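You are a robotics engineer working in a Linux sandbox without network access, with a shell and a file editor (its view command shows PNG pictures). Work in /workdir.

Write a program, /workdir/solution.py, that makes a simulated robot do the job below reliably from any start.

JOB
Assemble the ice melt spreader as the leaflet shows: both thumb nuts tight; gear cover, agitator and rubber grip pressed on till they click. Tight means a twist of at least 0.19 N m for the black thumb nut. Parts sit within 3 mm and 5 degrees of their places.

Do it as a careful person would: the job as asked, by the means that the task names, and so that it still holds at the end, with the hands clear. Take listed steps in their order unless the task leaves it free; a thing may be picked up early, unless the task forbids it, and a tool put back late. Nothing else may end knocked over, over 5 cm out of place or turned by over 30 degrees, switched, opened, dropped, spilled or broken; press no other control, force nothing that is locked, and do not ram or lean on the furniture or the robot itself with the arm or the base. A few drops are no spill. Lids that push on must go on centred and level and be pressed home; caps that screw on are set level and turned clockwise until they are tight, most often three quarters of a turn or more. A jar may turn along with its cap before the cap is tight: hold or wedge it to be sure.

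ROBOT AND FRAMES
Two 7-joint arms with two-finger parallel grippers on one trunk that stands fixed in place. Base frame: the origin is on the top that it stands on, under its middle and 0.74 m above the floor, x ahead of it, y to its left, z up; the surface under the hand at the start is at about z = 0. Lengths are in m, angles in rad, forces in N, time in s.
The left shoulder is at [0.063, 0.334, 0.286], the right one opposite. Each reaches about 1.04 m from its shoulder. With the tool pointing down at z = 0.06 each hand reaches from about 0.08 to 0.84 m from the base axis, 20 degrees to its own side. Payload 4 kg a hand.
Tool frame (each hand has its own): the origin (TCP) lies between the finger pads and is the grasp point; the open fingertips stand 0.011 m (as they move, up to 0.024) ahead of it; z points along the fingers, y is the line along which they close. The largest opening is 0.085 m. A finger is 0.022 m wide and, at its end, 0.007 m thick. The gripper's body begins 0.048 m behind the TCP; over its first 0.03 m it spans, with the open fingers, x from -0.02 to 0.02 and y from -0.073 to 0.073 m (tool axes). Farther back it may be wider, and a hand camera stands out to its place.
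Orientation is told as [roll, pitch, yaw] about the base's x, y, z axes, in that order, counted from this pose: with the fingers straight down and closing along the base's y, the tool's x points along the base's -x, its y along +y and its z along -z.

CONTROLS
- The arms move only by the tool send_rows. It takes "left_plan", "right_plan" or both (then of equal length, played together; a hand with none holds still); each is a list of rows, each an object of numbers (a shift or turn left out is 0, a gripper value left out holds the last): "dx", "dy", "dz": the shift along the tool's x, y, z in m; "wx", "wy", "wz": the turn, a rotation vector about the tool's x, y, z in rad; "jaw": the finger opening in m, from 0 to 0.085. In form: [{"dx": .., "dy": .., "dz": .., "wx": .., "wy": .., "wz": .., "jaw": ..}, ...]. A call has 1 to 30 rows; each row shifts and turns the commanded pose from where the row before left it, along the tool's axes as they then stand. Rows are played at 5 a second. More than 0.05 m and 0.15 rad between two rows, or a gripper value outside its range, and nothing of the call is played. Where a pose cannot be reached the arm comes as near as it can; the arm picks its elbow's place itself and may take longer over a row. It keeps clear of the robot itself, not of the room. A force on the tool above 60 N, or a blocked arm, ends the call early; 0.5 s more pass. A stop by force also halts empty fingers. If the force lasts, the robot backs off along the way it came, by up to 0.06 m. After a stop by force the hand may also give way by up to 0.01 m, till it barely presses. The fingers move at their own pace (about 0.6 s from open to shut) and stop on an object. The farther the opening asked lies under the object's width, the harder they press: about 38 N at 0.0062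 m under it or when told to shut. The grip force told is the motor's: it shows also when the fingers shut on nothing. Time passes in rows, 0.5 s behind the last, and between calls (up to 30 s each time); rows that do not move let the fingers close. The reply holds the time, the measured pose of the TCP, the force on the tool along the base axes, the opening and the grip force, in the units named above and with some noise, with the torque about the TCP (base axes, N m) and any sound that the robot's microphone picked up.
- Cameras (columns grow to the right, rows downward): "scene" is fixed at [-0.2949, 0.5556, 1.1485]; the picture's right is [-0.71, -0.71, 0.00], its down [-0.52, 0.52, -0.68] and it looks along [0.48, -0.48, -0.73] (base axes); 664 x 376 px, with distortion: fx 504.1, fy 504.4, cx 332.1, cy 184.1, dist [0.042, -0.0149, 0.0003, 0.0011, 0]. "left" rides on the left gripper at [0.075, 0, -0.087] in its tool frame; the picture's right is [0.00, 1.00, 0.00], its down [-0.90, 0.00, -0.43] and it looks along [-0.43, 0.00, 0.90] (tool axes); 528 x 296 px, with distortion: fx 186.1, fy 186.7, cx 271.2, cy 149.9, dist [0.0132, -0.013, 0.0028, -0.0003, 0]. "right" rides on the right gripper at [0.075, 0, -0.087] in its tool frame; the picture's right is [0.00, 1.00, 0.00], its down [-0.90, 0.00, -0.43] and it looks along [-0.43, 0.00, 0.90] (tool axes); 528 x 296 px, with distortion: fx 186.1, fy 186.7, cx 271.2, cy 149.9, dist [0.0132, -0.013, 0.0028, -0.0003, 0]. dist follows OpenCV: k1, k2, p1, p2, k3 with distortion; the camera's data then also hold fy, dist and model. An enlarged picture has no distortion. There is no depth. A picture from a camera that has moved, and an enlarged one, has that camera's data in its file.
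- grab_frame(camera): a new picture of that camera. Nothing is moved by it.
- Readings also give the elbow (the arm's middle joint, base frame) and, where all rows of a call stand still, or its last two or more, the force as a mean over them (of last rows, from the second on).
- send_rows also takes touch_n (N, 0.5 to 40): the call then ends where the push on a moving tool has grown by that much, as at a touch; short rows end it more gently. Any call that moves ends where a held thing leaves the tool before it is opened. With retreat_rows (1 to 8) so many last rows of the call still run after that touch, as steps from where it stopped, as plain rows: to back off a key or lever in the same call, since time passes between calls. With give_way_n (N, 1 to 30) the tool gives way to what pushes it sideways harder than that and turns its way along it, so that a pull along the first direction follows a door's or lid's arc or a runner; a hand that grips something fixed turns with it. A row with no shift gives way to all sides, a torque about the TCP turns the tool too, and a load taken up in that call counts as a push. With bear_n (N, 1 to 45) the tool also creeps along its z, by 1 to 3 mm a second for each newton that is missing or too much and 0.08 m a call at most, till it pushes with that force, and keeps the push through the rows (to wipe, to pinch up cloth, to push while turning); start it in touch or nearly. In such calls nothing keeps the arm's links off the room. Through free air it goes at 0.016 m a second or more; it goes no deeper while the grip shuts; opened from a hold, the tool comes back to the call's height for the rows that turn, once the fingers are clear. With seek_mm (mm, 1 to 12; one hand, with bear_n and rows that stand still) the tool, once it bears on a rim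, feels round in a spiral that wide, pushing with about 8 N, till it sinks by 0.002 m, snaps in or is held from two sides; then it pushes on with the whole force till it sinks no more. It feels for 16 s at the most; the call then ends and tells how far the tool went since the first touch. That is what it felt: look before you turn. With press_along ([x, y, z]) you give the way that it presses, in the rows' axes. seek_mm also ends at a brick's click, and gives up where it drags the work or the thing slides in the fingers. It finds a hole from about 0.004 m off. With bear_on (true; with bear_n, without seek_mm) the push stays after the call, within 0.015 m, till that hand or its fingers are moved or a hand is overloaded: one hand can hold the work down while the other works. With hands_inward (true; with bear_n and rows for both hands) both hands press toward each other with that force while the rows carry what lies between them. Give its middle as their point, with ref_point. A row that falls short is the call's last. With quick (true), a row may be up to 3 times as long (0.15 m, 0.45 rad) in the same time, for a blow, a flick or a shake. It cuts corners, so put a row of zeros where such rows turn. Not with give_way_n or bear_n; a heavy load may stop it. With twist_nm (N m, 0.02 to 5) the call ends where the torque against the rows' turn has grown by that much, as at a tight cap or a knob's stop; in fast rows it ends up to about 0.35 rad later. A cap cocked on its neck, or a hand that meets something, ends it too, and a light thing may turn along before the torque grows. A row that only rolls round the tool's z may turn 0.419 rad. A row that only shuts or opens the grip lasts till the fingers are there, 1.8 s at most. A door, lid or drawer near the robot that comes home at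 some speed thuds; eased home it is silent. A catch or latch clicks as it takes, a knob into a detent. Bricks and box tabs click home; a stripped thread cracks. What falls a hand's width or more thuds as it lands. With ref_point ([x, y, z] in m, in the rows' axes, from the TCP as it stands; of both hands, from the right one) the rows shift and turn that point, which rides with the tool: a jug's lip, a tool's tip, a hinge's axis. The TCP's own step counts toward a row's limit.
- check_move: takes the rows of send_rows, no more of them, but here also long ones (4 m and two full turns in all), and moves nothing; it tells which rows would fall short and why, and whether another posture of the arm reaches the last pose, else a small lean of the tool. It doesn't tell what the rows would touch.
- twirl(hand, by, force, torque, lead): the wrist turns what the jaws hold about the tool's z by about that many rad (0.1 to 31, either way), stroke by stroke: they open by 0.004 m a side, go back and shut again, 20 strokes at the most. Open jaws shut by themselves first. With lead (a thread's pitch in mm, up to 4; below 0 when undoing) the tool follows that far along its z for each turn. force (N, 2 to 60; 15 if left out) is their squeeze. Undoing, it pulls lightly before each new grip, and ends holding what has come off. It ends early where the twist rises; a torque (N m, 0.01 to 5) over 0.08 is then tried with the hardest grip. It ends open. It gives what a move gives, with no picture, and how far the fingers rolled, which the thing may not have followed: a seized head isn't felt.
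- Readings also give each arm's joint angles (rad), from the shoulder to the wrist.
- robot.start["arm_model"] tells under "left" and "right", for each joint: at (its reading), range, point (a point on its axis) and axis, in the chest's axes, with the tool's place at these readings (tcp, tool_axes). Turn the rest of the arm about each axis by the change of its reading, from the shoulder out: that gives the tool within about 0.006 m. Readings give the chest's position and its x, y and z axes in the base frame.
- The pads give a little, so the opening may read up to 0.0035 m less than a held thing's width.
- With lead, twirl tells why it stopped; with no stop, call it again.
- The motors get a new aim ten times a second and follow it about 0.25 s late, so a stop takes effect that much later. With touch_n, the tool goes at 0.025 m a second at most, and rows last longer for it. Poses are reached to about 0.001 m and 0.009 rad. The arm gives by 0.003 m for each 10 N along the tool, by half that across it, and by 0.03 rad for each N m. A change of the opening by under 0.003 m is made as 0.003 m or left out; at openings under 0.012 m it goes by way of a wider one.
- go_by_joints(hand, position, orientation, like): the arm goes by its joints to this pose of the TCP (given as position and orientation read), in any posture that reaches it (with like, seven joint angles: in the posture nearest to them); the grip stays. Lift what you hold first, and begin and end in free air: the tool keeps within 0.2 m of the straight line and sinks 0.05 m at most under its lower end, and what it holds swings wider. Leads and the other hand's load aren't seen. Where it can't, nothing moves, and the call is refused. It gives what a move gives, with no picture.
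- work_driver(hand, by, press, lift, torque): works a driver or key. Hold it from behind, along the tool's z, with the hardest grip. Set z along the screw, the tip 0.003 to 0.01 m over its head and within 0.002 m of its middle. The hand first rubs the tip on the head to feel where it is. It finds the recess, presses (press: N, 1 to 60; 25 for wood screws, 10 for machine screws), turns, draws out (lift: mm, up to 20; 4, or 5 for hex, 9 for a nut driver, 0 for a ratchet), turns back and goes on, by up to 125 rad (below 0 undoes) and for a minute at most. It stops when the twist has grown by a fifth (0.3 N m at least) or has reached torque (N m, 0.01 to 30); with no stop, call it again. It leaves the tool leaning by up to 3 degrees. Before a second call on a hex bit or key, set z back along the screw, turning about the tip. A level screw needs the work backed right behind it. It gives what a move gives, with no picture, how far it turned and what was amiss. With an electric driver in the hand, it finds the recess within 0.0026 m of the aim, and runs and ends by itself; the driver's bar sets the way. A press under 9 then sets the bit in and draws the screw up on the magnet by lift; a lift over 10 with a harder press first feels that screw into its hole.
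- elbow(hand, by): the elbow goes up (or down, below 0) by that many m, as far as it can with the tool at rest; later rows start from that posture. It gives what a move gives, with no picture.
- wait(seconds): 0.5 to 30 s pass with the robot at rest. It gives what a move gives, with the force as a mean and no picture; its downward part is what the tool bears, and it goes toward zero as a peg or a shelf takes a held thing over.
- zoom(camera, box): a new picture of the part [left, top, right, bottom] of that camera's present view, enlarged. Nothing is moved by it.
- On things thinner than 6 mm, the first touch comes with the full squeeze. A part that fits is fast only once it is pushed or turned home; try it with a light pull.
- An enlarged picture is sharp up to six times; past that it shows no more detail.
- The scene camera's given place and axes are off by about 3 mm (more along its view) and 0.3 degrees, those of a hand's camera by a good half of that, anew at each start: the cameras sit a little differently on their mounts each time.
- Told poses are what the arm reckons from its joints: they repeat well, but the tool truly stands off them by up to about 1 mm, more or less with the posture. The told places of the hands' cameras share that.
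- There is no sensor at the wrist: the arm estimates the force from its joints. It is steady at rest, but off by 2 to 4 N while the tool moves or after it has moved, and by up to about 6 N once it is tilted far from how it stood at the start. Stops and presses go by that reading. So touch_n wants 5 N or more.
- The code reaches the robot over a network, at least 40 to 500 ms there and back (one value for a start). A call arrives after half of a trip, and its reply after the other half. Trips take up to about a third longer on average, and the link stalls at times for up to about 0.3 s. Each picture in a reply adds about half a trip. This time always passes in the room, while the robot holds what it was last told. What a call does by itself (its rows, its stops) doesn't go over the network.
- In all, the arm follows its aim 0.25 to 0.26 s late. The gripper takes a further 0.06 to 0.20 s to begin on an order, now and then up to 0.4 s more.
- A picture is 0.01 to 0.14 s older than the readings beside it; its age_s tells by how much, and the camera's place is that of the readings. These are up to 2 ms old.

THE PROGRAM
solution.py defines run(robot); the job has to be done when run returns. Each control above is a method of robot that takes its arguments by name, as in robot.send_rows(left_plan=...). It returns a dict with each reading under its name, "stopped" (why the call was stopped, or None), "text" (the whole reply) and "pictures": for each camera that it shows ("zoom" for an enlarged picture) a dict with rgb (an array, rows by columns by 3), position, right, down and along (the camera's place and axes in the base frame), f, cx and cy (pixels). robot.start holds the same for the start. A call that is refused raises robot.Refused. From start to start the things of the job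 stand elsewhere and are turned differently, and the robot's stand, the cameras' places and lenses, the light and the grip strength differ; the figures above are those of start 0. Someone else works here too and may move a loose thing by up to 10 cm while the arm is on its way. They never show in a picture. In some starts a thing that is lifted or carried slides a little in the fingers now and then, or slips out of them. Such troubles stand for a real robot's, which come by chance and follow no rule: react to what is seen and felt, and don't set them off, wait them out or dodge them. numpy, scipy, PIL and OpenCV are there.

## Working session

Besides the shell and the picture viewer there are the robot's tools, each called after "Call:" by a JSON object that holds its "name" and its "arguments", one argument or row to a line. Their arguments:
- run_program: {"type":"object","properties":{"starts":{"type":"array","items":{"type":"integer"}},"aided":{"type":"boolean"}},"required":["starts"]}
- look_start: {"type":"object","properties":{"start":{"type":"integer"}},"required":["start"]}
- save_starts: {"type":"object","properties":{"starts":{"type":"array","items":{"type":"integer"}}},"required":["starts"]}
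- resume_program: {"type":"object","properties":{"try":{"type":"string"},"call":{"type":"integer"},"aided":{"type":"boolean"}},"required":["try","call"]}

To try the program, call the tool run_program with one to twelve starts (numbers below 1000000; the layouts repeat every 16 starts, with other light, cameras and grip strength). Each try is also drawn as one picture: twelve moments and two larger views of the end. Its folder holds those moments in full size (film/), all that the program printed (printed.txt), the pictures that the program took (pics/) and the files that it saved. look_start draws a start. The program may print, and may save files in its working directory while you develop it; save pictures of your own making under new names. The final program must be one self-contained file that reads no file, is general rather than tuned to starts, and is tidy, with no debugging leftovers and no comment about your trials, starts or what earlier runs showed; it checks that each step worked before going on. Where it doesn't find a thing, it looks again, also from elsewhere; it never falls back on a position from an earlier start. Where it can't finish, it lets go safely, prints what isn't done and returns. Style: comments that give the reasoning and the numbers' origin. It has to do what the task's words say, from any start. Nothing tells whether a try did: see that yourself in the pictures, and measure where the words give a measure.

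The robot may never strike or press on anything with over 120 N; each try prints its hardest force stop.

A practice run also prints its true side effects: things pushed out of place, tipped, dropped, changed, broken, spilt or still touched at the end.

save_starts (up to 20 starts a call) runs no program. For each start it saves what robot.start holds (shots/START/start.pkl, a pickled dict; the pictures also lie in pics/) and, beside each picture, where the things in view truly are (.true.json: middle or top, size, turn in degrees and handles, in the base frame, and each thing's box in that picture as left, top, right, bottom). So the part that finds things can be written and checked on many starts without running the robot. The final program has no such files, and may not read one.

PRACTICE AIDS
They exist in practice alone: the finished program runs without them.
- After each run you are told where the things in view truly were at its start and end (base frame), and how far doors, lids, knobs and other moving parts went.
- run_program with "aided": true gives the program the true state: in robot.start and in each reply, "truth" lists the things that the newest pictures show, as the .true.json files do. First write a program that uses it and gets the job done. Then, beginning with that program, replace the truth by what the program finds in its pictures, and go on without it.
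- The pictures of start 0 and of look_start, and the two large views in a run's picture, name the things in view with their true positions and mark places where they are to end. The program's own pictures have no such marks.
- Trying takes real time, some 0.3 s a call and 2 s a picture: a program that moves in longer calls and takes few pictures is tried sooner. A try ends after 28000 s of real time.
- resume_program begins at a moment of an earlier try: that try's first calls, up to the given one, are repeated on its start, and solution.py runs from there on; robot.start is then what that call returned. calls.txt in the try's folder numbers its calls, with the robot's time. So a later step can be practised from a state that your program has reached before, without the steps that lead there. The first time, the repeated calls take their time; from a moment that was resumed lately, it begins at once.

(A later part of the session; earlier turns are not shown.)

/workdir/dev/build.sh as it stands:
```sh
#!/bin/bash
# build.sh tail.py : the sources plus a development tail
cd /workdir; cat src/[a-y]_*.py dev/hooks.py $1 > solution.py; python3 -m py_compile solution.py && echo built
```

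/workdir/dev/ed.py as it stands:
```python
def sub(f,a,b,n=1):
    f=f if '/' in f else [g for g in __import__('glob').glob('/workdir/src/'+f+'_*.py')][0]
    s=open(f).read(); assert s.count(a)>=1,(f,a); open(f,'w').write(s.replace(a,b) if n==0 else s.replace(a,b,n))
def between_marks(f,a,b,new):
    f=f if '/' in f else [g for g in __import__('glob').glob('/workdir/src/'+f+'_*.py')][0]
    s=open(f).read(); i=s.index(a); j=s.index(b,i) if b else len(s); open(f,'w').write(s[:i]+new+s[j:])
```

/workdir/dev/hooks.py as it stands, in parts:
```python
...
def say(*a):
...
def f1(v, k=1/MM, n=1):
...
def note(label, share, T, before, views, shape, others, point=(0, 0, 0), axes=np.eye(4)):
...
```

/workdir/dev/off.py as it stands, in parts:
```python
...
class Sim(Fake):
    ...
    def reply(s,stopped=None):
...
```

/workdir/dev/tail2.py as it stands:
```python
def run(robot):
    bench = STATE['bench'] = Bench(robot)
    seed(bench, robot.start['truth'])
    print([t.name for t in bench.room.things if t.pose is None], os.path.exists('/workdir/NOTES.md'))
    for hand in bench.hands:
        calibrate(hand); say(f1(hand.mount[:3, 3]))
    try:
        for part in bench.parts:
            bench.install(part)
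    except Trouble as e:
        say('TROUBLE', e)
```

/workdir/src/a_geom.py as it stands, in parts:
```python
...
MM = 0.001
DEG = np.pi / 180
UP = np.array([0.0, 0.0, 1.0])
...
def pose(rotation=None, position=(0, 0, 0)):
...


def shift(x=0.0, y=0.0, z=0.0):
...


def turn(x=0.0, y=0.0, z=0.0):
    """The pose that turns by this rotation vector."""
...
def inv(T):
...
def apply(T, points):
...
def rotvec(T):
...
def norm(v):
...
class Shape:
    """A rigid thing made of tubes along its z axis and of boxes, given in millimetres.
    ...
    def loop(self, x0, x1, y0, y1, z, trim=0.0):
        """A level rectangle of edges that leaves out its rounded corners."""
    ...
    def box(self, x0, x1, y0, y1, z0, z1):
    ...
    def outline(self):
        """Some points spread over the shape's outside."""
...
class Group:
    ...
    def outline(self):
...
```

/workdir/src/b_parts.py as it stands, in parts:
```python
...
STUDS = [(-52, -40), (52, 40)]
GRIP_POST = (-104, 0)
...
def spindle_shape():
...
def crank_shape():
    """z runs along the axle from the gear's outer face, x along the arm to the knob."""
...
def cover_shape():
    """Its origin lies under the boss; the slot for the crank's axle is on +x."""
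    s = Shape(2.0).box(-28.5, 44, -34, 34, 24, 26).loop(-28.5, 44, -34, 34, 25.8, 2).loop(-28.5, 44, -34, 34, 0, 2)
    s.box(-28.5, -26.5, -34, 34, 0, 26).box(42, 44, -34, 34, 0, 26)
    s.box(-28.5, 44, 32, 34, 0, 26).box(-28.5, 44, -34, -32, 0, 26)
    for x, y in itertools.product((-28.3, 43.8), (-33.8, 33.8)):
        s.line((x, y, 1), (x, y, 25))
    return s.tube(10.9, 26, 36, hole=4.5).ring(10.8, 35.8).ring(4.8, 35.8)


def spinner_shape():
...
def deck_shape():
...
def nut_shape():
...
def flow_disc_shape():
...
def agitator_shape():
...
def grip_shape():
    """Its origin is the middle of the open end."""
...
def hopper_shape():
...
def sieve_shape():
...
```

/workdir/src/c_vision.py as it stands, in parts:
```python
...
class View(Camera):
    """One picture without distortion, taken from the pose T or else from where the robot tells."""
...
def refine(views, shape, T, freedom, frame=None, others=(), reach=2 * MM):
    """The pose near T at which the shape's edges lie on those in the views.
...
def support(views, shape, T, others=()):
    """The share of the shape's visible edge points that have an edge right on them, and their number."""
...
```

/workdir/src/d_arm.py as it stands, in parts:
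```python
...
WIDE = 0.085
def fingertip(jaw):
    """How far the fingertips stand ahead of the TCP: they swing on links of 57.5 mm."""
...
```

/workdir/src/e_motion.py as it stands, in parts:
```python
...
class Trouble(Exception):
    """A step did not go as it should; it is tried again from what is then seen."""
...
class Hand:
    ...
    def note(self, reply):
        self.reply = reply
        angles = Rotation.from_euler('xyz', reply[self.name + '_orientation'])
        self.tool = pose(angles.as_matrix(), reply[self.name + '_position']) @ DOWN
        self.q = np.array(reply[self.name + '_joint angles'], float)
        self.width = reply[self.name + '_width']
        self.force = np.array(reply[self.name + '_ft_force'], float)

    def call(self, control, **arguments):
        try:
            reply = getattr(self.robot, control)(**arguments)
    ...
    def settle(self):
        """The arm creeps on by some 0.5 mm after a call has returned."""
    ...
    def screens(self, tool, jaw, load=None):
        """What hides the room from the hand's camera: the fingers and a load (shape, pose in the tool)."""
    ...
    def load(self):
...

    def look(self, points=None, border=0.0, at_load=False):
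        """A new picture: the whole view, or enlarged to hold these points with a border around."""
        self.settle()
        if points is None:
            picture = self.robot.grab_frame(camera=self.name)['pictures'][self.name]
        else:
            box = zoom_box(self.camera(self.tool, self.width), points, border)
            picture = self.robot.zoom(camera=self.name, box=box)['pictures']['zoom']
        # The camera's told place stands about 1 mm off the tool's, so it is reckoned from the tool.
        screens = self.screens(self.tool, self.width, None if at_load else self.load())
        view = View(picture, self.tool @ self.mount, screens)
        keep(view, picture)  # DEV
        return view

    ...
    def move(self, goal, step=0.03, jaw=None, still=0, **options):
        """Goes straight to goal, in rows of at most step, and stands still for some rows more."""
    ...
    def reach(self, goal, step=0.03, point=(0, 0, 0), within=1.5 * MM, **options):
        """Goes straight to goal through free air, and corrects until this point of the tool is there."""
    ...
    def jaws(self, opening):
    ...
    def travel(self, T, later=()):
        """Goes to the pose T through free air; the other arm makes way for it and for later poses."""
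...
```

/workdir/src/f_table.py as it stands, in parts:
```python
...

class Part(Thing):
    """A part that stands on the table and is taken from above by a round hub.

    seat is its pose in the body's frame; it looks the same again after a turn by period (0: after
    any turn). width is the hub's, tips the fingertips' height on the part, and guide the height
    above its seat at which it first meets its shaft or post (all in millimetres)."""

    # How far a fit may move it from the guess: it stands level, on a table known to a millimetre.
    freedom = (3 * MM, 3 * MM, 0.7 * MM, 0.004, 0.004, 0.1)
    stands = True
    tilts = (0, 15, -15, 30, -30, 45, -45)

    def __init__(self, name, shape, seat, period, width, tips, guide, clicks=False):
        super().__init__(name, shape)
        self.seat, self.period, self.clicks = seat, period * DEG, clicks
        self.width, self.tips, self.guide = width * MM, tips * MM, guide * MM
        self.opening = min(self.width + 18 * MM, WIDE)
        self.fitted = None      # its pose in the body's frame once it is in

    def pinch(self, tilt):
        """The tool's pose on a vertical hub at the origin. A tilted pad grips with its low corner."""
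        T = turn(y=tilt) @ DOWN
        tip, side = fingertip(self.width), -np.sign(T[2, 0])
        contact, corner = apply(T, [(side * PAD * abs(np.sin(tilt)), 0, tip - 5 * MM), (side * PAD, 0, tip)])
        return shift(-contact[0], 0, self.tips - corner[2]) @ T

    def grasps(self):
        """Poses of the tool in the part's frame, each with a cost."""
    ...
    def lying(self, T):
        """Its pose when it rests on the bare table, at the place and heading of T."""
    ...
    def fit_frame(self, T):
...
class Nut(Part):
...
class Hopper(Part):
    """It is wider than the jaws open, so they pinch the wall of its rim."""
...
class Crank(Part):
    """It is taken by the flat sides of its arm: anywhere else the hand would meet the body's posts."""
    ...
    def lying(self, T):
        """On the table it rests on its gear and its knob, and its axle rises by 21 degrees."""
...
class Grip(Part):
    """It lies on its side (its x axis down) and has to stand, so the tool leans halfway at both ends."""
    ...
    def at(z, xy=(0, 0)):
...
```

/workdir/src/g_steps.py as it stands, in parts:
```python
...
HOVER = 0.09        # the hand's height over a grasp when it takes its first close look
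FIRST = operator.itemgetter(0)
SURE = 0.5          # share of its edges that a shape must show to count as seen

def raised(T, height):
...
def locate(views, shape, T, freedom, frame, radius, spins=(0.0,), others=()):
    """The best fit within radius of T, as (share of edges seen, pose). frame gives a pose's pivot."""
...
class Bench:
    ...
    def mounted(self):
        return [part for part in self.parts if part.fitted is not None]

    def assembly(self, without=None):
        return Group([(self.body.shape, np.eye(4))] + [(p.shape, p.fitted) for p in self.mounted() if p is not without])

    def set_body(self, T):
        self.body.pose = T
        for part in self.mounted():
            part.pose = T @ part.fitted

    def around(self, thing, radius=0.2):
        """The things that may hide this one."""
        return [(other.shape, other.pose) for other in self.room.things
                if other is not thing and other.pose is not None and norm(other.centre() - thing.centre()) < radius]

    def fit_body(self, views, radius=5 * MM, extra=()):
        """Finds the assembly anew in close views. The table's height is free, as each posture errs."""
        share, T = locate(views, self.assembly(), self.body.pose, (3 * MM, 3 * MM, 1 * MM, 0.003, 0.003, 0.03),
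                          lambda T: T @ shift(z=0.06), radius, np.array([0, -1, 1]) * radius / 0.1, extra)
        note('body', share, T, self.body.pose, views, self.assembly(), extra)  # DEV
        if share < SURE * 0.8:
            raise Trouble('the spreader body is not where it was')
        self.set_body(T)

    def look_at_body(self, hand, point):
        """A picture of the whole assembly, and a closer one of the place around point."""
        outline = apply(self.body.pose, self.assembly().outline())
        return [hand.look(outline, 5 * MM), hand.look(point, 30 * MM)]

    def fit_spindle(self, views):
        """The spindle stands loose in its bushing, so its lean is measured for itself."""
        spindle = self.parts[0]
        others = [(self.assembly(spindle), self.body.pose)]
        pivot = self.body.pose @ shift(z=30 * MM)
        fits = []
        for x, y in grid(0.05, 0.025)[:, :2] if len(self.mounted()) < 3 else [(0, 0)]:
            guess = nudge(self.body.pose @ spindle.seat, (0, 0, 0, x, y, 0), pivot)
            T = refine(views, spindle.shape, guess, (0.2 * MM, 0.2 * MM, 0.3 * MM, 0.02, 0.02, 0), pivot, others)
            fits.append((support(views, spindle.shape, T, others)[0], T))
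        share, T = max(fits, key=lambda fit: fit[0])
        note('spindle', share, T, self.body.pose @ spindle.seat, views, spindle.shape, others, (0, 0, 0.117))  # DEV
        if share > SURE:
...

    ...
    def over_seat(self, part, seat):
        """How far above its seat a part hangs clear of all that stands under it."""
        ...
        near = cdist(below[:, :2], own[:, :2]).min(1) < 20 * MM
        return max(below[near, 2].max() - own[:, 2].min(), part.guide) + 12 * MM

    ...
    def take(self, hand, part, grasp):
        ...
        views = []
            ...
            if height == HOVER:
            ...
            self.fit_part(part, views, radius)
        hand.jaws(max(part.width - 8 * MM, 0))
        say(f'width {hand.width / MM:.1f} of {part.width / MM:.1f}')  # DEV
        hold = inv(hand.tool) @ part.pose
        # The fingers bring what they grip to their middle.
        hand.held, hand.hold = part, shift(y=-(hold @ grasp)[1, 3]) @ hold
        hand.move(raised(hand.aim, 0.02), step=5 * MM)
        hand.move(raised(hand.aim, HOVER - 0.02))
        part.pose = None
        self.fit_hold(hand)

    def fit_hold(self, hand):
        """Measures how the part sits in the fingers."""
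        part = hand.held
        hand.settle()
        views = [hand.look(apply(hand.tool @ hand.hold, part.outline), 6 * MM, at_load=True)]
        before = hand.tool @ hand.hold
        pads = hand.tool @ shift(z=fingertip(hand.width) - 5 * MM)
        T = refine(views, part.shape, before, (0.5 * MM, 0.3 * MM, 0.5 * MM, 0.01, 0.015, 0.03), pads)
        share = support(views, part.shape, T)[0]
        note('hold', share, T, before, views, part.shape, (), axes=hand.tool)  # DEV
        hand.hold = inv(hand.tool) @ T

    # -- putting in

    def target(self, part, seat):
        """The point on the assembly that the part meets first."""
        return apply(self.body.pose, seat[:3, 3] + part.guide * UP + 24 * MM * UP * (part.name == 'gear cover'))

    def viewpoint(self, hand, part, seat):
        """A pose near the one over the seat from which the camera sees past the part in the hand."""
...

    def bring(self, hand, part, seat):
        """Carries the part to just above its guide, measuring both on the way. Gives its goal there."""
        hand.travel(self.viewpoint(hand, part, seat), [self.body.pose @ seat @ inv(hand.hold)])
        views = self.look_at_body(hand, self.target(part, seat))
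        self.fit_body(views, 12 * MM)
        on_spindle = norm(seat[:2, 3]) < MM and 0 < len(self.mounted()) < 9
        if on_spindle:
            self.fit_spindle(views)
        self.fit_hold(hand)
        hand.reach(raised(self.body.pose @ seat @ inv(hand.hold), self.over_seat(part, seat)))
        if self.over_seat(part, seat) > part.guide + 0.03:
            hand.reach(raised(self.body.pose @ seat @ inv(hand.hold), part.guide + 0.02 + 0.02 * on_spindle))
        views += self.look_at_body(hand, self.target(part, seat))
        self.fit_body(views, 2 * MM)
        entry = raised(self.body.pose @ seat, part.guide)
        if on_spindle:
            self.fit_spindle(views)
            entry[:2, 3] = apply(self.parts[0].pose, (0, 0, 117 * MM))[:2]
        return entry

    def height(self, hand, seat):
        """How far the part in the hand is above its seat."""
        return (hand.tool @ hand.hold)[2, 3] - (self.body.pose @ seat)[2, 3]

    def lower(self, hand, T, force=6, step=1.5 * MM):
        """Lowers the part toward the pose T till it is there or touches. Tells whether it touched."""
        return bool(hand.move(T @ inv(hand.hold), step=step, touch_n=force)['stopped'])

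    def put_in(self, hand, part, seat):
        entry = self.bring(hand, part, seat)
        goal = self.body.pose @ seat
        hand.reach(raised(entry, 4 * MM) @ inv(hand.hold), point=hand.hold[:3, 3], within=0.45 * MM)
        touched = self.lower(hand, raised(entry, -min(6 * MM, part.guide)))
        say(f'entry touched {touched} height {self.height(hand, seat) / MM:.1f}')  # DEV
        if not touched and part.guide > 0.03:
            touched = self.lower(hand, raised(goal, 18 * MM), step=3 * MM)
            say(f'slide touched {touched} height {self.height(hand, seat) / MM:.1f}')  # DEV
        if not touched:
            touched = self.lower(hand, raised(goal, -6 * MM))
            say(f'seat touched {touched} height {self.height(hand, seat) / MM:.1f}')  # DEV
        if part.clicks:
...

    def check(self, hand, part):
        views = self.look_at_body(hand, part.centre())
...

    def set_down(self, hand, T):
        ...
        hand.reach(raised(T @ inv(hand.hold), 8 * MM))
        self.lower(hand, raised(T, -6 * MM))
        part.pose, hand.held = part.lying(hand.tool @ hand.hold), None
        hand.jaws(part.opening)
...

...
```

```bash
cd /workdir && cat > /tmp/e1.py <<'EOF'
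exec(open('/workdir/dev/ed.py').read())
# the part in the hand keeps a pose, so that it hides and blocks like any other thing
sub('e', """        self.force = np.array(reply[self.name + '_ft_force'], float)
""", """        self.force = np.array(reply[self.name + '_ft_force'], float)
        if self.held:
            self.held.pose = self.tool @ self.hold
""")
sub('e', "def look(self, points=None, border=0.0, at_load=False):", "def look(self, points=None, border=0.0):")
sub('e', """        screens = self.screens(self.tool, self.width, None if at_load else self.load())
        view = View(picture, self.tool @ self.mount, screens)""", """        view = View(picture, self.tool @ self.mount, self.screens(self.tool, self.width))""")
sub('b', """    s = Shape(2.0).box(-28.5, 44, -34, 34, 24, 26).loop(-28.5, 44, -34, 34, 25.8, 2).loop(-28.5, 44, -34, 34, 0, 2)
    s.box(-28.5, -26.5, -34, 34, 0, 26).box(42, 44, -34, 34, 0, 26)
    s.box(-28.5, 44, 32, 34, 0, 26).box(-28.5, 44, -34, -32, 0, 26)
    for x, y in itertools.product((-28.3, 43.8), (-33.8, 33.8)):""", """    s = Shape(2.0).box(-29, 43.4, -34, 34, 24, 26).loop(-29, 43.4, -34, 34, 25.8, 2).loop(-29, 43.4, -34, 34, 0, 2)
    s.box(-29, -27, -34, 34, 0, 26).box(41.4, 43.4, -34, 34, 0, 26)
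    s.box(-29, 43.4, 32, 34, 0, 26).box(-29, 43.4, -34, -32, 0, 26)
    for x, y in itertools.product((-28.8, 43.2), (-33.8, 33.8)):""")
between_marks('f', 'class Part(Thing):', '    def pinch', '''class Part(Thing):
    """A part that stands on the table and is taken from above by a round hub.

    seat is its pose in the body's frame; it looks the same again after a turn by period (0: after
    any turn). width is the hub's, tips the fingertips' height on the part, and guides the heights
    above its seat at which it meets a shaft, post or rim (all in millimetres)."""

    # How far a fit may move it from the guess: it stands level, on a table known to a millimetre.
    freedom = (3 * MM, 3 * MM, 0.7 * MM, 0.004, 0.004, 0.1)
    stands = True
    tilts = (0, 15, -15, 30, -30, 45, -45)

    def __init__(self, name, shape, seat, period, width, tips, guides, clicks=False):
        super().__init__(name, shape)
        self.seat, self.period, self.clicks = seat, period * DEG, clicks
        self.width, self.tips, self.guides = width * MM, tips * MM, np.array(guides) * MM
        self.opening = min(self.width + 18 * MM, WIDE)
        self.fitted = None      # its pose in the body's frame once it is in

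''')
between_marks('f', "    return [\n        Part('gear spindle'", None, '''    return [
        Part('gear spindle', spindle_shape(), at(25.5), 0, 8, 92, [9.5]),
        Crank('gear crank', crank_shape(), at(50, (15.25, 0)) @ turn(y=90 * DEG), 360, 14.5, 0, [8]),
        Part('gear cover', cover_shape(), at(50), 360, 22, 27.8, [68.5, 6], clicks=True),
        Part('spinner disc', spinner_shape(), at(86), 90, 20, 12.5, [56.5]),
        Part('hopper deck', deck_shape(), at(110), 180, 57, 6.5, [32, 12]),
        *[Nut('black thumb nut', nut_shape(), at(114, stud), 0, 25, 3, [8]) for stud in STUDS],
        Part('flow disc', flow_disc_shape(), at(114), 180, 16.6, 8, [28]),
        Part('agitator', agitator_shape(), at(133), 180, 16.8, 9, [9], clicks=True),
        Grip('rubber grip', grip_shape(), at(25, GRIP_POST), 0, 28, 0, [87], clicks=True),
        Hopper('hopper', hopper_shape(), at(114), 0, 3, 65, [13]),
        Part('lump sieve', sieve_shape(), at(172), 30, 15.6, 8, [22]),
    ]
''')
sub('g', "part.guide) + 12 * MM", "part.guides[0]) + 12 * MM")
between_marks('g', '    def fit_body', '    def look_at_body', '''    def fit_body(self, views, radius=5 * MM):
        """Finds the assembly anew in close views. The table's height is free, as each posture errs."""
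        others = [(hand.held.shape, hand.held.pose) for hand in self.hands if hand.held]
        freedom = np.array([3 * MM, 3 * MM, 1 * MM, 0.003, 0.003, 0.03]) * min(1.0, radius / (5 * MM))
        share, T = locate(views, self.assembly(), self.body.pose, freedom, lambda T: T @ shift(z=0.06),
                          radius, np.array([0, -1, 1]) * radius / 0.1, others)
        note('body', share, T, self.body.pose, views, self.assembly(), others)  # DEV
        if share < SURE * 0.8:
            raise Trouble('the spreader body is not where it was')
        self.set_body(T)

''')
sub('g', """        others = [(self.assembly(spindle), self.body.pose)]
        pivot""", """        others = [(self.assembly(spindle), self.body.pose)]
        others += [(hand.held.shape, hand.held.pose) for hand in self.hands if hand.held]
        pivot""")
between_marks('g', "        hand.jaws(max(part.width - 8 * MM, 0))", '    # -- putting in', '''        hand.jaws(max(part.width - 8 * MM, 0))
        say(f'width {hand.width / MM:.1f} of {part.width / MM:.1f}')  # DEV
        # The fingers bring what they grip to their middle, and it still stands as high as before.
        hold = inv(hand.tool) @ part.pose
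        part.pose = hand.tool @ shift(y=-(hold @ grasp)[1, 3]) @ hold
        views = [hand.look(apply(part.pose, part.outline), 5 * MM)]
        T = refine(views, part.shape, part.pose, (1 * MM, 1 * MM, 0.1 * MM, 0.01, 0.01, 0.05), part.fit_frame(part.pose),
                   self.around(part))
        note('gripped', support(views, part.shape, T, self.around(part))[0], T, part.pose, views, part.shape, self.around(part), axes=hand.tool)  # DEV
        hand.held, hand.hold = part, inv(hand.tool) @ T
        hand.first_hold = hand.hold
        hand.move(raised(hand.aim, 0.02), step=5 * MM)
        hand.move(raised(hand.aim, HOVER - 0.02))

    def fit_hold(self, hand, views=()):
        """Measures how the part sits in the fingers. One camera cannot tell a shift along its line of
        sight, so the fit starts from the hold at the grasp and allows mainly for a slide downward."""
        part = hand.held
        hand.settle()
        views = [hand.look(apply(part.pose, part.outline), 6 * MM), *views]
        others = [(self.assembly(), self.body.pose)]
        pads = shift(*apply(hand.tool, (0, 0, fingertip(hand.width) - 5 * MM)))
        T = refine(views, part.shape, hand.tool @ hand.first_hold, (0.3 * MM, 0.3 * MM, 1.5 * MM, 0.02, 0.02, 0.04), pads, others)
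        share = support(views, part.shape, T, others)[0]
        note('hold', share, T, hand.tool @ hand.first_hold, views, part.shape, others, axes=hand.tool)  # DEV
        part.pose, hand.hold = T, inv(hand.tool) @ T

''')
sub('g', "seat[:3, 3] + part.guide * UP", "seat[:3, 3] + part.guides[0] * UP")
between_marks('g', '    def bring', '    def check', '''    def bring(self, hand, part, seat):
        """Carries the part to a little above its first guide, measuring both on the way."""
        hand.travel(self.viewpoint(hand, part, seat), [self.body.pose @ seat @ inv(hand.hold)])
        self.fit_hold(hand)
        views = self.look_at_body(hand, self.target(part, seat))
        self.fit_body(views, 12 * MM)
        if part.on_spindle:
            self.fit_spindle(views)
        hand.reach(raised(self.body.pose @ seat @ inv(hand.hold), self.over_seat(part, seat)))
        if self.over_seat(part, seat) > part.guides[0] + 0.03:
            hand.reach(raised(self.body.pose @ seat @ inv(hand.hold), part.guides[0] + 0.02))
        views += self.look_at_body(hand, self.target(part, seat))
        self.fit_body(views, 2 * MM)
        if part.on_spindle:
            self.fit_spindle(views)

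    def sight(self, hand):
        """Measures the assembly and the part in the same pictures, so that the camera's errors drop out."""
        part = hand.held
        hand.settle()
        views = [hand.look(apply(self.body.pose, self.assembly().outline()), 5 * MM),
                 hand.look(apply(part.pose, part.outline), 20 * MM)]
        self.fit_body(views, 2 * MM)
        self.fit_hold(hand, views)

    def height(self, hand, seat):
        """How far the part in the hand is above its seat."""
        return hand.held.pose[2, 3] - (self.body.pose @ seat)[2, 3]

    def lower(self, hand, depth, force=6, step=1.5 * MM):
        """Goes down by depth or till the part touches. Tells whether it touched."""
        return bool(hand.move(raised(hand.aim, -depth), step=step, touch_n=force)['stopped'])

    def goal(self, part, seat, guide):
        """The part's pose where it meets this guide; the first may be the top of the leaning spindle."""
        T = raised(self.body.pose @ seat, guide)
        if part.on_spindle and guide == part.guides[0]:
            T[:2, 3] = apply(self.parts[0].pose, (0, 0, 117 * MM))[:2]
        return T

    def show(self, hand, part, seat, guide, label):  # DEV
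        G = self.goal(part, seat, guide); B = self.body.pose[:3, :3]  # DEV
        say(f'{label} h {self.height(hand, seat) / MM:.1f} off {f1(((part.pose - G)[:3, 3] @ B)[:2])} rot {f1(rotvec(part.pose @ inv(G)) @ B, 1 / DEG)}')  # DEV

    def pass_guide(self, hand, part, seat, guide):
        """Brings the part past a guide. Where it lands on it, it is lifted and tried a little aside."""
        for attempt, aside in enumerate(DITHER):
            goal = shift(*aside) @ self.goal(part, seat, guide)
            hand.reach(raised(goal, 2.5 * MM) @ inv(hand.hold), step=3 * MM, point=hand.hold[:3, 3], within=0.4 * MM)
            self.show(hand, part, seat, guide, f'  over {guide / MM:.0f}')  # DEV
            touched = self.lower(hand, 2.5 * MM + min(5 * MM, guide))
            self.show(hand, part, seat, guide, '  touch' if touched else '  free')  # DEV
            if not touched or self.height(hand, seat) < guide - 2.5 * MM:
                return
            if attempt % 3 == 0:
                self.sight(hand)
                self.show(hand, part, seat, guide, '  seen')  # DEV
        raise Trouble(f'the {part.name} does not go on')

    def put_in(self, hand, part, seat):
        self.bring(hand, part, seat)
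        for guide in part.guides:
            if self.height(hand, seat) > guide + 0.025:
                self.lower(hand, self.height(hand, seat) - guide - 5 * MM, step=3 * MM)
                self.sight(hand)
                self.show(hand, part, seat, guide, '  seen')  # DEV
            self.pass_guide(hand, part, seat, guide)
        if self.height(hand, seat) > 0.025:
            hand.move(raised(self.body.pose @ seat, 15 * MM) @ inv(hand.hold), step=3 * MM, touch_n=6)
        self.lower(hand, self.height(hand, seat) + 6 * MM)
        self.show(hand, part, seat, 0, 'seat')  # DEV
        if part.clicks:
            self.lower(hand, self.height(hand, seat) + 0.02, 32)
            self.show(hand, part, seat, 0, f"pressed {hand.reply.get('heard')}")  # DEV
        if 'nut' in part.name:
            hand.call('twirl', hand=hand.name, by=15, force=20, torque=0.3, lead=1.25)
            hand.aim = hand.tool
            say(hand.reply['text'][:400])  # DEV
            self.show(hand, part, seat, 0, 'twirled')  # DEV
        hand.held = None
        hand.jaws(part.width + 8 * MM)
        part.fitted, part.pose = seat, self.body.pose @ seat
        hand.move(raised(hand.aim, 0.01), step=5 * MM)
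        hand.move(raised(hand.aim, 0.05))
        hand.jaws(WIDE)

''')
sub('g', "        self.lower(hand, raised(T, -6 * MM))\n        part.pose, hand.held = part.lying(hand.tool @ hand.hold), None", "        self.lower(hand, 14 * MM)\n        part.pose, hand.held = part.lying(part.pose), None")
sub('g', "SURE = 0.5 ", "DITHER = [np.array([np.cos(2.4 * i), np.sin(2.4 * i), 0]) * 0.4 * MM * np.sqrt(max(i - 1, 0)) for i in range(14)]\nSURE = 0.5 ")
sub('f', "        self.fitted = None      # its pose", "        self.on_spindle = norm(seat[:2, 3]) < MM and 30 * MM < seat[2, 3] + self.guides[0] < 145 * MM and seat[2, 3] + self.guides[0] > 115 * MM and name != 'hopper'\n        self.fitted = None      # its pose")
EOF
python3 /tmp/e1.py && dev/build.sh dev/tail2.py && grep -n "guide\b" src/g_steps.py | grep -v "guide)" | head -20
```

```text
built
244:        """Carries the part to a little above its first guide, measuring both on the way."""
277:        """The part's pose where it meets this guide; the first may be the top of the leaning spindle."""
279:        if part.on_spindle and guide == part.guides[0]:
283:    def show(self, hand, part, seat, guide, label):  # DEV
288:        """Brings the part past a guide. Where it lands on it, it is lifted and tried a little aside."""
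292:            self.show(hand, part, seat, guide, f'  over {guide / MM:.0f}')  # DEV
294:            self.show(hand, part, seat, guide, '  touch' if touched else '  free')  # DEV
295:            if not touched or self.height(hand, seat) < guide - 2.5 * MM:
299:                self.show(hand, part, seat, guide, '  seen')  # DEV
304:        for guide in part.guides:
305:            if self.height(hand, seat) > guide + 0.025:
306:                self.lower(hand, self.height(hand, seat) - guide - 5 * MM, step=3 * MM)
308:                self.show(hand, part, seat, guide, '  seen')  # DEV
```

Call:
{"name": "run_program", "arguments": {
  "starts": [18,25],
  "aided": true
}}

```text
start 18: the program ran to its end; ended at 748 s after 354 calls; force stops 0; side effects: none; picture: runs/019_start18/film.png
truly, at the start (base frame, m): spreader body middle [0.373, -0.178, 0.061], turned 136.0 degrees; gear spindle middle [0.338, 0.029, 0.064], turned -47.0 degrees; gear crank middle [0.445, -0.347, 0.025], turned 31.0 degrees; spinner disc middle [0.071, 0.172, 0.011], turned -86.0 degrees; hopper deck middle [0.218, 0.238, 0.009], turned 158.0 degrees; flow disc middle [0.075, -0.097, 0.01], turned -39.0 degrees; hopper middle [0.688, -0.429, 0.04], turned 83.0 degrees; lump sieve middle [0.49, -0.629, 0.012], turned 161.0 degrees; gear cover middle [0.217, -0.021, 0.018], turned 88.0 degrees; black thumb nut middle [0.099, -0.189, 0.008], turned 57.0 degrees; black thumb nut middle [0.142, -0.063, 0.008], turned 25.0 degrees; agitator middle [0.369, -0.409, 0.009], turned -137.0 degrees; rubber grip middle [0.219, -0.361, 0.015], turned 9.0 degrees; spreader leaflet middle [0.526, 0.064, 0.133], turned -47.0 degrees; crank rest middle [0.606, -0.238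, 0.027], turned -45.0 degrees; spindle holder middle [0.338, 0.029, 0.008], turned -47.0 degrees
truly, at the end (base frame, m): spreader body middle [0.373, -0.181, 0.061], turned 132.0 degrees; gear spindle middle [0.356, -0.161, 0.084], turned 99.0 degrees; gear crank middle [0.316, -0.117, 0.038], turned 133.0 degrees; spinner disc middle [0.356, -0.161, 0.097], turned -51.0 degrees; hopper deck middle [0.356, -0.161, 0.119], turned -48.0 degrees; flow disc middle [0.041, -0.161, 0.01], turned -45.0 degrees; hopper middle [0.688, -0.429, 0.04], turned 83.0 degrees; lump sieve middle [0.49, -0.629, 0.012], turned 161.0 degrees; gear cover middle [0.351, -0.156, 0.068], turned 132.0 degrees; black thumb nut middle [0.42, -0.173, 0.126], turned -65.0 degrees; black thumb nut middle [0.291, -0.149, 0.126], turned 25.0 degrees; agitator middle [0.369, -0.409, 0.009], turned -137.0 degrees; rubber grip middle [0.219, -0.361, 0.015], turned 9.0 degrees; spindle holder middle [0.338, 0.029, 0.008], turned -47.0 degrees
.1 0.1 rot 0.2 0.5 0.0
  over 8 h 10.4 off -0.9 -0.4 rot -0.3 0.1 0.1
  touch h 8.4 off -1.0 0.3 rot -0.2 0.0 0.0
  over 8 h 10.4 off 0.6 -1.0 rot 0.2 -0.3 0.0
  touch h 8.4 off 0.7 -0.8 rot 0.1 -0.3 0.0
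  seen h 8.0 off 1.1 -0.6 rot -1.0 -0.3 -0.8
  over 8 h 10.1 off -0.2 0.9 rot 0.1 -0.0 -0.2
  touch h 7.9 off -0.4 0.2 rot -0.3 0.0 -0.2
  over 8 h 10.7 off -0.6 -0.6 rot 0.4 0.0 -0.2
  touch h 8.2 off -0.7 -0.8 rot 0.4 0.0 -0.2
  over 8 h 10.2 off 1.4 0.3 rot -0.1 -0.3 0.4
  touch h 8.3 off 1.0 0.4 rot -0.1 -0.3 0.4
  seen h 8.4 off 1.5 0.8 rot 0.2 -0.8 0.3
  over 8 h 10.2 off -0.8 0.5 rot 0.1 0.2 -0.2
  touch h 7.7 off -0.9 -0.3 rot -0.0 0.1 -0.2
  over 8 h 10.8 off 0.8 -1.3 rot 0.1 0.2 0.2
  free h 7.8 off -0.0 -3.0 rot -0.2 0.5 0.4
seat h 7.8 off 0.2 -3.1 rot -0.3 0.5 0.4
t: 554.1
left_position: [0.4219, -0.1726, 0.1444]
left_orientation: [0.021, 0.037, 0.208]
left_ft_force: [-0.2, 1.7, 0.1]
left_mean force: [-0.1, 1.54, -0.34]
left_torque: [-0.25, -0.08, -0.31]
left_width: 0.0384
left_finger_force: 0.1
left_joint angles: [0.719, 0.965, -0.552, 0.958, 0.428, 1.351, 1.763]
left_elbow: [0.3231, 0.108, 0.5279]
right_position: [0.1773, -0.3285, 0.5322]
right_orientatio
twirled h 4.6 off -3.6 2.7 rot 4.4 2.4 -138.9
== black thumb nut: left, tilt 0 cost 1.1
width 25.2 of 25.0
  over 8 h 10.8 off 0.6 -0.2 rot -0.2 0.0 -0.2
  touch h 7.4 off 0.6 0.4 rot -0.3 -0.1 -0.2
  seen h 7.1 off 0.9 -0.1 rot -0.7 -0.5 -0.4
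  over 8 h 10.5 off -0.4 0.4 rot 0.1 -0.0 -0.1
  touch h 7.2 off -0.3 0.4 rot 0.1 -0.0 -0.1
  over 8 h 10.0 off 0.1 0.3 rot 0.1 -0.0 -0.1
  touch h 7.2 off -0.4 0.7 rot 0.1 -0.0 -0.1
  over 8 h 10.2 off -0.1 -0.9 rot 0.1 -0.0 -0.1
  touch h 7.4 off -0.3 -0.4 rot 0.1 -0.0 -0.1
  seen h 7.2 off 0.7 0.4 rot 0.3 -0.4 -0.9
  over 8 h 10.8 off -0.1 0.4 rot -0.4 0.0 -0.0
  touch h 7.0 off 0.1 0.8 rot -0.4 0.0 -0.0
  over 8 h 10.4 off -1.2 -0.7 rot 0.0 -0.3 0.4
  free h 6.4 off -1.0 0.3 rot 0.0 -0.3 0.5
seat h 6.4 off -0.9 0.3 rot 0.0 -0.3 0.4
t: 722.6
left_position: [0.2918, -0.1486, 0.1444]
left_orientation: [-0.023, 0.025, 0.171]
left_ft_force: [0.4, 0.3, -0.1]
left_mean force: [-0.09, 0.3, 0.01]
left_torque: [-0.02, -0.02, -0.05]
left_width: 0.0384
left_finger_force: 0.0
left_joint angles: [0.726, 0.771, -0.677, 1.438, 0.483, 1.087, 1.491]
left_elbow: [0.282, 0.142, 0.59]
right_position: [0.1773, -0.3285, 0.5322]
right_orientation: 
twirled h 3.2 off 1.8 -1.2 rot -0.7 3.6 -139.1
== flow disc: left, tilt 0 cost 0.8
TROUBLE the flow disc is not where it was

start 25: the program ran to its end; ended at 267 s after 189 calls; force stops 0; side effects: spread cover is still touched; picture: runs/019_start25/film.png
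truly, at the start (base frame, m): spreader body middle [0.353, -0.068, 0.061], turned 4.0 degrees; gear spindle middle [0.465, 0.05, 0.064], turned -124.0 degrees; gear crank middle [0.324, -0.373, 0.025], turned -153.0 degrees; spinner disc middle [0.235, 0.106, 0.011], turned -106.0 degrees; hopper deck middle [0.535, 0.25, 0.009], turned -144.0 degrees; flow disc middle [0.369, 0.186, 0.01], turned 39.0 degrees; hopper middle [0.542, -0.5, 0.04], turned -125.0 degrees; lump sieve middle [0.192, -0.513, 0.012], turned -13.0 degrees; gear cover middle [0.177, -0.13, 0.018], turned 79.0 degrees; black thumb nut middle [0.527, -0.076, 0.008], turned 162.0 degrees; black thumb nut middle [0.485, -0.17, 0.008], turned 38.0 degrees; agitator middle [0.459, -0.241, 0.009], turned -176.0 degrees; rubber grip middle [0.284, -0.17, 0.015], turned 2.0 degrees; crank rest middle [0.51, -0.297, 0.027], turned -90.0 degrees; spindle holder middle [0.465, 0.05, 0.008], turned -124.0 degrees; spreader leaflet middle [0.674, -0.1, 0.133], turned -90.0 degrees
truly, at the end (base frame, m): spreader body middle [0.353, -0.068, 0.061], turned 4.0 degrees; gear spindle middle [0.379, -0.066, 0.084], turned -145.0 degrees; gear crank middle [0.439, -0.061, 0.038], turned 4.0 degrees; spinner disc middle [0.235, 0.106, 0.011], turned -106.0 degrees; hopper deck middle [0.535, 0.25, 0.009], turned -144.0 degrees; flow disc middle [0.369, 0.186, 0.01], turned 39.0 degrees; hopper middle [0.542, -0.5, 0.04], turned -125.0 degrees; lump sieve middle [0.192, -0.513, 0.012], turned -13.0 degrees; gear cover middle [0.385, -0.064, 0.074], turned 10.0 degrees; black thumb nut middle [0.527, -0.076, 0.008], turned 162.0 degrees; black thumb nut middle [0.485, -0.17, 0.008], turned 38.0 degrees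; agitator middle [0.459, -0.241, 0.009], turned -176.0 degrees; rubber grip middle [0.284, -0.17, 0.015], turned 2.0 degrees; spindle holder middle [0.465, 0.05, 0.008], turned -124.0 degrees; crank rest middle [0.51, -0.297, 0.027], turned -90.0 degrees; spreader leaflet middle [0.674, -0.1, 0.133], turned -90.0 degrees
[] True
75.9 -0.8 -88.1
76.5 -1.4 -92.8
== gear spindle: left, tilt 0 cost 0.0
width 8.0 of 8.0
  over 10 h 12.0 off -0.1 0.4 rot -0.1 -0.0 -0.1
  free h 4.8 off -0.4 0.1 rot 0.0 0.1 -0.1
seat h -0.4 off -0.1 -0.2 rot 0.0 0.1 -0.1
== gear crank: right, tilt 11 cost 2.3
width 14.1 of 14.5
  over 8 h 10.6 off 0.5 -0.6 rot -0.1 0.1 -0.0
  free h 2.3 off 0.1 -0.2 rot -0.1 0.1 -0.0
seat h 1.5 off 0.0 -0.1 rot -0.2 0.2 0.1
== gear cover: left, tilt 0 cost 0.4
width 21.3 of 22.0
  over 68 h 70.3 off -0.9 0.0 rot 0.0 0.1 -0.2
  free h 63.3 off -0.8 -0.6 rot 0.0 0.1 -0.2
  seen h 10.9 off 0.0 -0.3 rot 0.6 -0.1 0.3
  over 6 h 8.0 off -0.2 -0.2 rot -0.2 0.0 0.3
  touch h 5.5 off 0.7 -1.2 rot -0.1 -0.2 -0.1
  seen h 5.7 off 0.6 -0.8 rot 0.9 -0.2 2.2
  over 6 h 8.5 off 0.1 -0.6 rot -0.0 0.3 -0.0
  touch h 6.4 off -0.2 -0.7 rot -0.0 0.3 0.1
  over 6 h 9.0 off -0.2 -0.5 rot 0.3 -0.1 0.0
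  touch h 5.9 off -0.1 -0.8 rot 0.4 -0.0 0.0
  over 6 h 8.1 off 0.4 0.1 rot -0.3 0.1 -0.0
  touch h 6.1 off 1.1 0.3 rot -0.2 0.0 -0.0
  seen h 8.6 off 2.1 -0.4 rot 0.4 0.7 -1.8
  over 6 h 8.7 off 0.3 0.1 rot -0.1 0.1 -0.1
  touch h 8.2 off 0.4 0.1 rot -0.1 0.1 -0.1
  over 6 h 8.4 off 0.5 -0.2 rot -0.2 -0.0 -0.0
  touch h 8.2 off 0.7 -0.5 rot -0.2 -0.0 -0.0
  over 6 h 8.0 off -0.2 0.7 rot -0.2 -0.0 -0.0
  touch h 7.7 off -0.1 0.8 rot -0.0 -0.2 -0.1
  seen h 7.3 off -0.2 0.0 rot -1.7 -0.0 -1.8
  over 6 h 9.1 off 0.5 -0.8 rot 0.3 -0.0 -0.0
  touch h 7.8 off 0.8 -0.8 rot 0.4 -0.2 -0.0
  over 6 h 8.5 off 2.0 0.4 rot 0.1 0.4 -0.1
  touch h 7.6 off 2.3 -0.9 rot -0.4 -0.1 -0.1
  over 6 h 9.0 off -1.4 0.0 rot -0.0 0.1 -0.1
  touch h 7.4 off -1.2 -0.1 rot -0.0 0.1 -0.1
  seen h 7.7 off -0.8 1.0 rot 1.6 -0.2 2.6
  over 6 h 8.4 off 1.2 -1.4 rot -0.3 0.1 0.3
  touch h 8.3 off 1.1 -1.7 rot -0.3 0.1 0.3
  over 6 h 8.4 off 0.5 0.8 rot -0.3 0.1 -0.2
  touch h 8.2 off 0.7 0.9 rot -0.1 -0.1 -0.1
  over 6 h 8.1 off -1.1 -0.2 rot -0.1 -0.1 -0.1
  touch h 7.9 off -1.0 -0.2 rot 0.2 -0.1 -0.0
  seen h 8.8 off -0.7 -0.8 rot -0.1 -0.3 -1.1
  over 6 h 8.6 off 0.8 0.1 rot 0.4 -0.0 -0.1
  touch h 8.6 off 0.9 -0.4 rot 0.2 -0.1 -0.1
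TROUBLE the gear cover does not go on
```

```bash
cd /workdir && head -48 runs/019_start18/printed.txt; grep -n -A3 twirl runs/019_start18/log.txt | cut -c1-420 | head -24; tail -12 runs/019_start18/log.txt
```

```text
[] True
76.2 1.6 -89.1
72.9 0.5 -85.5
== gear spindle: left, tilt 0 cost 0.1
width 7.6 of 8.0
  over 10 h 11.9 off -0.2 -0.1 rot 0.1 0.2 0.1
  free h 4.4 off -0.7 -0.1 rot 0.1 0.2 0.1
seat h -0.9 off -1.2 0.2 rot 0.1 0.2 0.1
== gear crank: right, tilt 1 cost 1.1
width 13.9 of 14.5
  over 8 h 10.7 off -0.2 0.3 rot 0.1 -0.0 0.1
  free h 4.3 off -0.1 -0.1 rot 0.1 0.1 0.1
seat h 2.5 off -0.4 0.5 rot 0.1 0.4 -0.1
== gear cover: left, tilt 0 cost 0.6
width 22.1 of 22.0
  over 68 h 71.1 off 0.1 0.4 rot 0.0 -0.2 0.0
  free h 63.6 off -0.1 0.4 rot 0.0 -0.2 0.0
  seen h 11.8 off 0.3 0.6 rot 1.8 0.2 -0.0
  over 6 h 9.5 off 0.3 -0.1 rot -0.1 0.1 -0.0
  free h 1.9 off 0.3 -0.1 rot -0.1 0.1 -0.0
seat h 1.1 off 0.1 -0.5 rot -0.1 0.3 -0.0
pressed snap h -1.4 off -0.4 -0.4 rot 0.1 0.4 -0.0
== spinner disc: right, tilt 0 cost 0.3
width 19.2 of 20.0
  over 56 h 59.4 off -0.0 0.1 rot 0.1 -0.3 0.1
  free h 51.8 off -0.1 -0.4 rot 0.1 -0.3 0.1
seat h 0.0 off 0.0 -0.2 rot 0.1 -0.3 0.1
== hopper deck: right, tilt 0 cost 0.3
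width 57.6 of 57.0
  over 32 h 34.4 off -0.3 0.1 rot -0.1 -0.3 -0.2
  free h 27.3 off -0.5 -0.1 rot 0.0 -0.3 -0.2
  over 12 h 14.8 off -0.2 -0.3 rot -0.1 -0.3 -0.2
  free h 7.4 off -0.1 -0.0 rot 0.0 -0.3 -0.2
seat h 0.8 off -0.1 -0.1 rot -0.1 -0.2 -0.2
== black thumb nut: left, tilt 0 cost 1.2
width 26.0 of 25.0
  over 8 h 10.4 off -0.2 -0.3 rot -0.2 0.1 0.3
  touch h 8.2 off -0.1 -0.8 rot -0.1 -0.2 -0.1
  seen h 8.3 off 0.4 -0.2 rot -0.1 0.6 0.0
  over 8 h 10.1 off 0.2 -0.0 rot -0.3 -0.3 0.0
  touch h 8.3 off -0.2 0.0 rot -0.2 -0.2 0.0
  over 8 h 10.3 off -0.3 0.0 rot -0.2 -0.2 0.0
  touch h 8.3 off -0.2 -0.1 rot -0.1 -0.1 0.0
  over 8 h 10.0 off 0.1 -0.5 rot 0.0 -0.1 -0.0
  touch h 8.3 off 0.1 -0.5 rot -0.1 -0.1 0.0
  seen h 8.3 off -0.2 -1.0 rot -1.3 0.8 0.0
  over 8 h 10.2 off 0.3 0.5 rot 0.3 0.2 0.0
  touch h 8.6 off 0.1 0.1 rot 0.2 0.5 0.0
299:  [276] t554 l twirl {'by': 15, 'force': 20, 'torque': 0.3, 'lead': 1.25} p 421.9 -172.6 144.4 F -0 2 0 Tz -0.31 w 38.4  {'fingers rolled': 14.992, 'strokes': 6}
300-t: 554.1
301-left_position: [0.4219, -0.1726, 0.1444]
302-left_orientation: [0.021, 0.037, 0.208]
--
312:twirled h 4.6 off -3.6 2.7 rot 4.4 2.4 -138.9
313-  [277] t556 l send_rows  p 421.9 -172.7 144.4 F -0 2 0 Tz -0.31 w 33.1  
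314-  [278] t557 l send_rows  p 421.9 -171.8 154.8 F -0 0 0 Tz -0.18 w 33.1  
315-  [279] t558 l send_rows  p 421.3 -172.5 204.5 F -1 1 -1 Tz -0.22 w 33.1  
--
384:  [341] t723 l twirl {'by': 15, 'force': 20, 'torque': 0.3, 'lead': 1.25} p 291.8 -148.6 144.4 F 0 0 -0 Tz -0.05 w 38.4  {'fingers rolled': 14.992, 'strokes': 6}
385-t: 722.6
386-left_position: [0.2918, -0.1486, 0.1444]
387-left_orientation: [-0.023, 0.025, 0.171]
--
397:twirled h 3.2 off 1.8 -1.2 rot -0.7 3.6 -139.1
398-  [342] t724 l send_rows  p 291.8 -148.6 144.4 F 0 0 -0 Tz -0.05 w 33.1  
399-  [343] t726 l send_rows  p 291.6 -148.6 154.4 F 0 0 0 Tz 0.00 w 33.1  
400-  [344] t727 l send_rows  p 292.6 -149.1 204.4 F 0 1 -0 Tz 0.05 w 33.1  
  [343] t726 l send_rows  p 291.6 -148.6 154.4 F 0 0 0 Tz 0.00 w 33.1  
  [344] t727 l send_rows  p 292.6 -149.1 204.4 F 0 1 -0 Tz 0.05 w 33.1  
  [345] t729 l send_rows  p 292.4 -149.4 204.0 F 0 1 0 Tz 0.05 w 85.2  
n84 body s0.62 d -1.0 -0.6 -0.1 r -0.3 -0.2 -1.6
n85 check s0.80 d 1.0 0.9 6.4 r 0.2 -0.4 -0.0
== flow disc: left, tilt 0 cost 0.8
  [349] t742 l go_by_joints  p 75.0 -97.0 122.5 F -0 1 1 Tz -0.05 w 85.2  
  [350] t743 l send_rows  p 74.6 -97.0 122.3 F 0 2 1 Tz -0.10 w 34.3  
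n86 flow disc s0.97 d 0.4 0.0 0.4 r 0.0 -0.0 -0.1
  [353] t747 l send_rows  p 75.6 -96.8 67.9 F -1 0 0 Tz -0.08 w 34.3  
n87 flow disc s0.49 d 0.1 -0.0 0.1 r 0.0 -0.0 -0.0
TROUBLE the flow disc is not where it was
```

```bash
cd /workdir && awk '/== gear cover/,0' runs/019_start25/log.txt | cut -c1-140 | sed -n 20,75p
```

```text
n26 body s0.80 d -0.0 0.2 0.6 r -0.1 -0.0 -0.1
n27 spindle s0.78 d 0.2 0.0 0.2 r -0.0 0.2 0.0
  [100] t159 l send_rows  p 379.1 -65.4 207.0 F -1 0 -2 Tz 0.17 w 21.3  
  [101] t160 l send_rows  p 378.9 -65.3 190.8 F 0 2 -1 Tz 0.11 w 21.3  
n28 body s0.68 d -0.4 0.4 -0.1 r 0.1 0.1 0.1
n29 spindle s0.00 d -0.4 5.6 -0.1 r -2.9 -0.2 -0.0
  [104] t164 l send_rows  p 378.3 -64.9 174.1 F 1 1 0 Tz 0.08 w 21.3  
  [105] t165 l send_rows  p 379.0 -65.6 173.9 F 0 1 -0 Tz 0.14 w 21.3  
  [106] t167 l send_rows  p 379.0 -65.6 174.0 F 0 1 -0 Tz 0.11 w 21.3  
  [107] t168 l send_rows  p 377.7 -65.5 172.9 F -0 1 -1 Tz 0.15 w 21.3  
  over 68 h 70.3 off -0.9 0.0 rot 0.0 0.1 -0.2
  [108] t170 l send_rows {'touch_n': 6} p 377.9 -66.1 165.9 F 1 1 -0 Tz 0.12 w 21.3  
  free h 63.3 off -0.8 -0.6 rot 0.0 0.1 -0.2
  [109] t174 l send_rows {'touch_n': 6} p 378.6 -65.8 113.0 F -0 -0 0 Tz 0.41 w 21.3  
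n30 body s0.84 d -0.1 -0.4 -0.3 r -0.0 0.0 -0.2
n31 hold s0.87 d -0.2 -0.2 0.3 r 0.6 -0.1 -0.4
  seen h 10.9 off 0.0 -0.3 rot 0.6 -0.1 0.3
  [114] t177 l send_rows  p 378.7 -65.8 111.4 F 0 -1 2 Tz 0.23 w 21.3  
  [115] t179 l send_rows  p 378.5 -65.2 110.6 F 0 1 1 Tz 0.16 w 21.3  
  over 6 h 8.0 off -0.2 -0.2 rot -0.2 0.0 0.3
  [116] t181 l send_rows {'touch_n': 6} p 379.3 -66.2 108.1 F 3 0 -0 Tz -0.01 w 20.7 stopped in row 6 (left hand): TOUCH 
  touch h 5.5 off 0.7 -1.2 rot -0.1 -0.2 -0.1
n32 body s0.76 d -0.1 0.2 0.0 r 0.0 0.1 0.1
n33 hold s0.84 d -0.6 -0.8 0.2 r 1.7 -0.4 -2.8
  seen h 5.7 off 0.6 -0.8 rot 0.9 -0.2 2.2
  [121] t184 l send_rows  p 378.1 -63.9 110.9 F -1 -1 -2 Tz 0.12 w 20.7  
  [122] t186 l send_rows  p 378.1 -63.9 110.9 F -0 -1 -2 Tz 0.13 w 20.7  
  [123] t187 l send_rows  p 379.8 -64.3 110.8 F -1 -0 -0 Tz 0.15 w 20.7  
  [124] t188 l send_rows  p 379.2 -65.2 110.9 F -0 1 -0 Tz 0.17 w 20.7  
  over 6 h 8.5 off 0.1 -0.6 rot -0.0 0.3 -0.0
  [125] t190 l send_rows {'touch_n': 6} p 378.9 -65.3 108.8 F 0 1 1 Tz 0.13 w 20.7 stopped in row 6 (left hand): TOUCH 
  touch h 6.4 off -0.2 -0.7 rot -0.0 0.3 0.1
  [126] t192 l send_rows  p 379.0 -64.8 110.6 F -0 1 -1 Tz 0.00 w 20.7  
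  [127] t193 l send_rows  p 378.9 -64.8 110.6 F -0 1 -1 Tz 0.01 w 20.7  
  [128] t194 l send_rows  p 378.5 -65.4 111.4 F -0 1 -1 Tz -0.03 w 20.7  
  over 6 h 9.0 off -0.2 -0.5 rot 0.3 -0.1 0.0
  [129] t196 l send_rows {'touch_n': 6} p 378.7 -65.8 108.3 F -0 1 2 Tz -0.02 w 20.7 stopped in row 6 (left hand): TOUCH 
  touch h 5.9 off -0.1 -0.8 rot 0.4 -0.0 0.0
  [130] t198 l send_rows  p 378.7 -63.6 110.8 F -0 1 -1 Tz 0.03 w 20.7  
  [131] t199 l send_rows  p 379.2 -64.3 110.5 F -0 2 -1 Tz 0.13 w 20.7  
  over 6 h 8.1 off 0.4 0.1 rot -0.3 0.1 -0.0
  [132] t201 l send_rows {'touch_n': 6} p 379.9 -64.1 108.5 F -0 2 0 Tz 0.13 w 20.3 stopped in row 6 (left hand): TOUCH 
  touch h 6.1 off 1.1 0.3 rot -0.2 0.0 -0.0
n34 body s0.86 d 0.1 0.1 0.2 r -0.2 0.0 -0.1
n35 hold s0.50 d 0.6 -0.7 -2.5 r 1.9 -1.2 -0.9
  seen h 8.6 off 2.1 -0.4 rot 0.4 0.7 -1.8
  [137] t204 l send_rows  p 375.5 -64.0 108.6 F 3 -0 1 Tz 0.17 w 20.3  
  [138] t206 l send_rows  p 375.6 -63.9 108.6 F 2 -1 2 Tz 0.19 w 20.3  
  [139] t207 l send_rows  p 375.6 -63.9 108.6 F 2 -1 2 Tz 0.19 w 20.3  
  [140] t209 l send_rows  p 377.5 -63.5 108.7 F 1 -1 1 Tz 0.19 w 20.3  
  over 6 h 8.7 off 0.3 0.1 rot -0.1 0.1 -0.1
  [141] t210 l send_rows {'touch_n': 6} p 377.6 -63.5 108.2 F 0 0 -0 Tz 0.17 w 20.3 stopped in row 4 (left hand): TOUCH 
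  touch h 8.2 off 0.4 0.1 rot -0.1 0.1 -0.1
  [142] t212 l send_rows  p 377.6 -63.7 108.4 F 0 0 -1 Tz 0.16 w 20.3  
  over 6 h 8.4 off 0.5 -0.2 rot -0.2 -0.0 -0.0
  [143] t213 l send_rows {'touch_n': 6} p 377.8 -64.0 108.2 F -0 1 -2 Tz 0.16 w 20.3 stopped in row 4 (left hand): TOUCH 
```

```bash
cd /workdir && RAW=1 python3 dev/show.py 25 2 1.6 31:0 31:1 33:0 33:1 26:0 26:1
```

```text
(no output)
```

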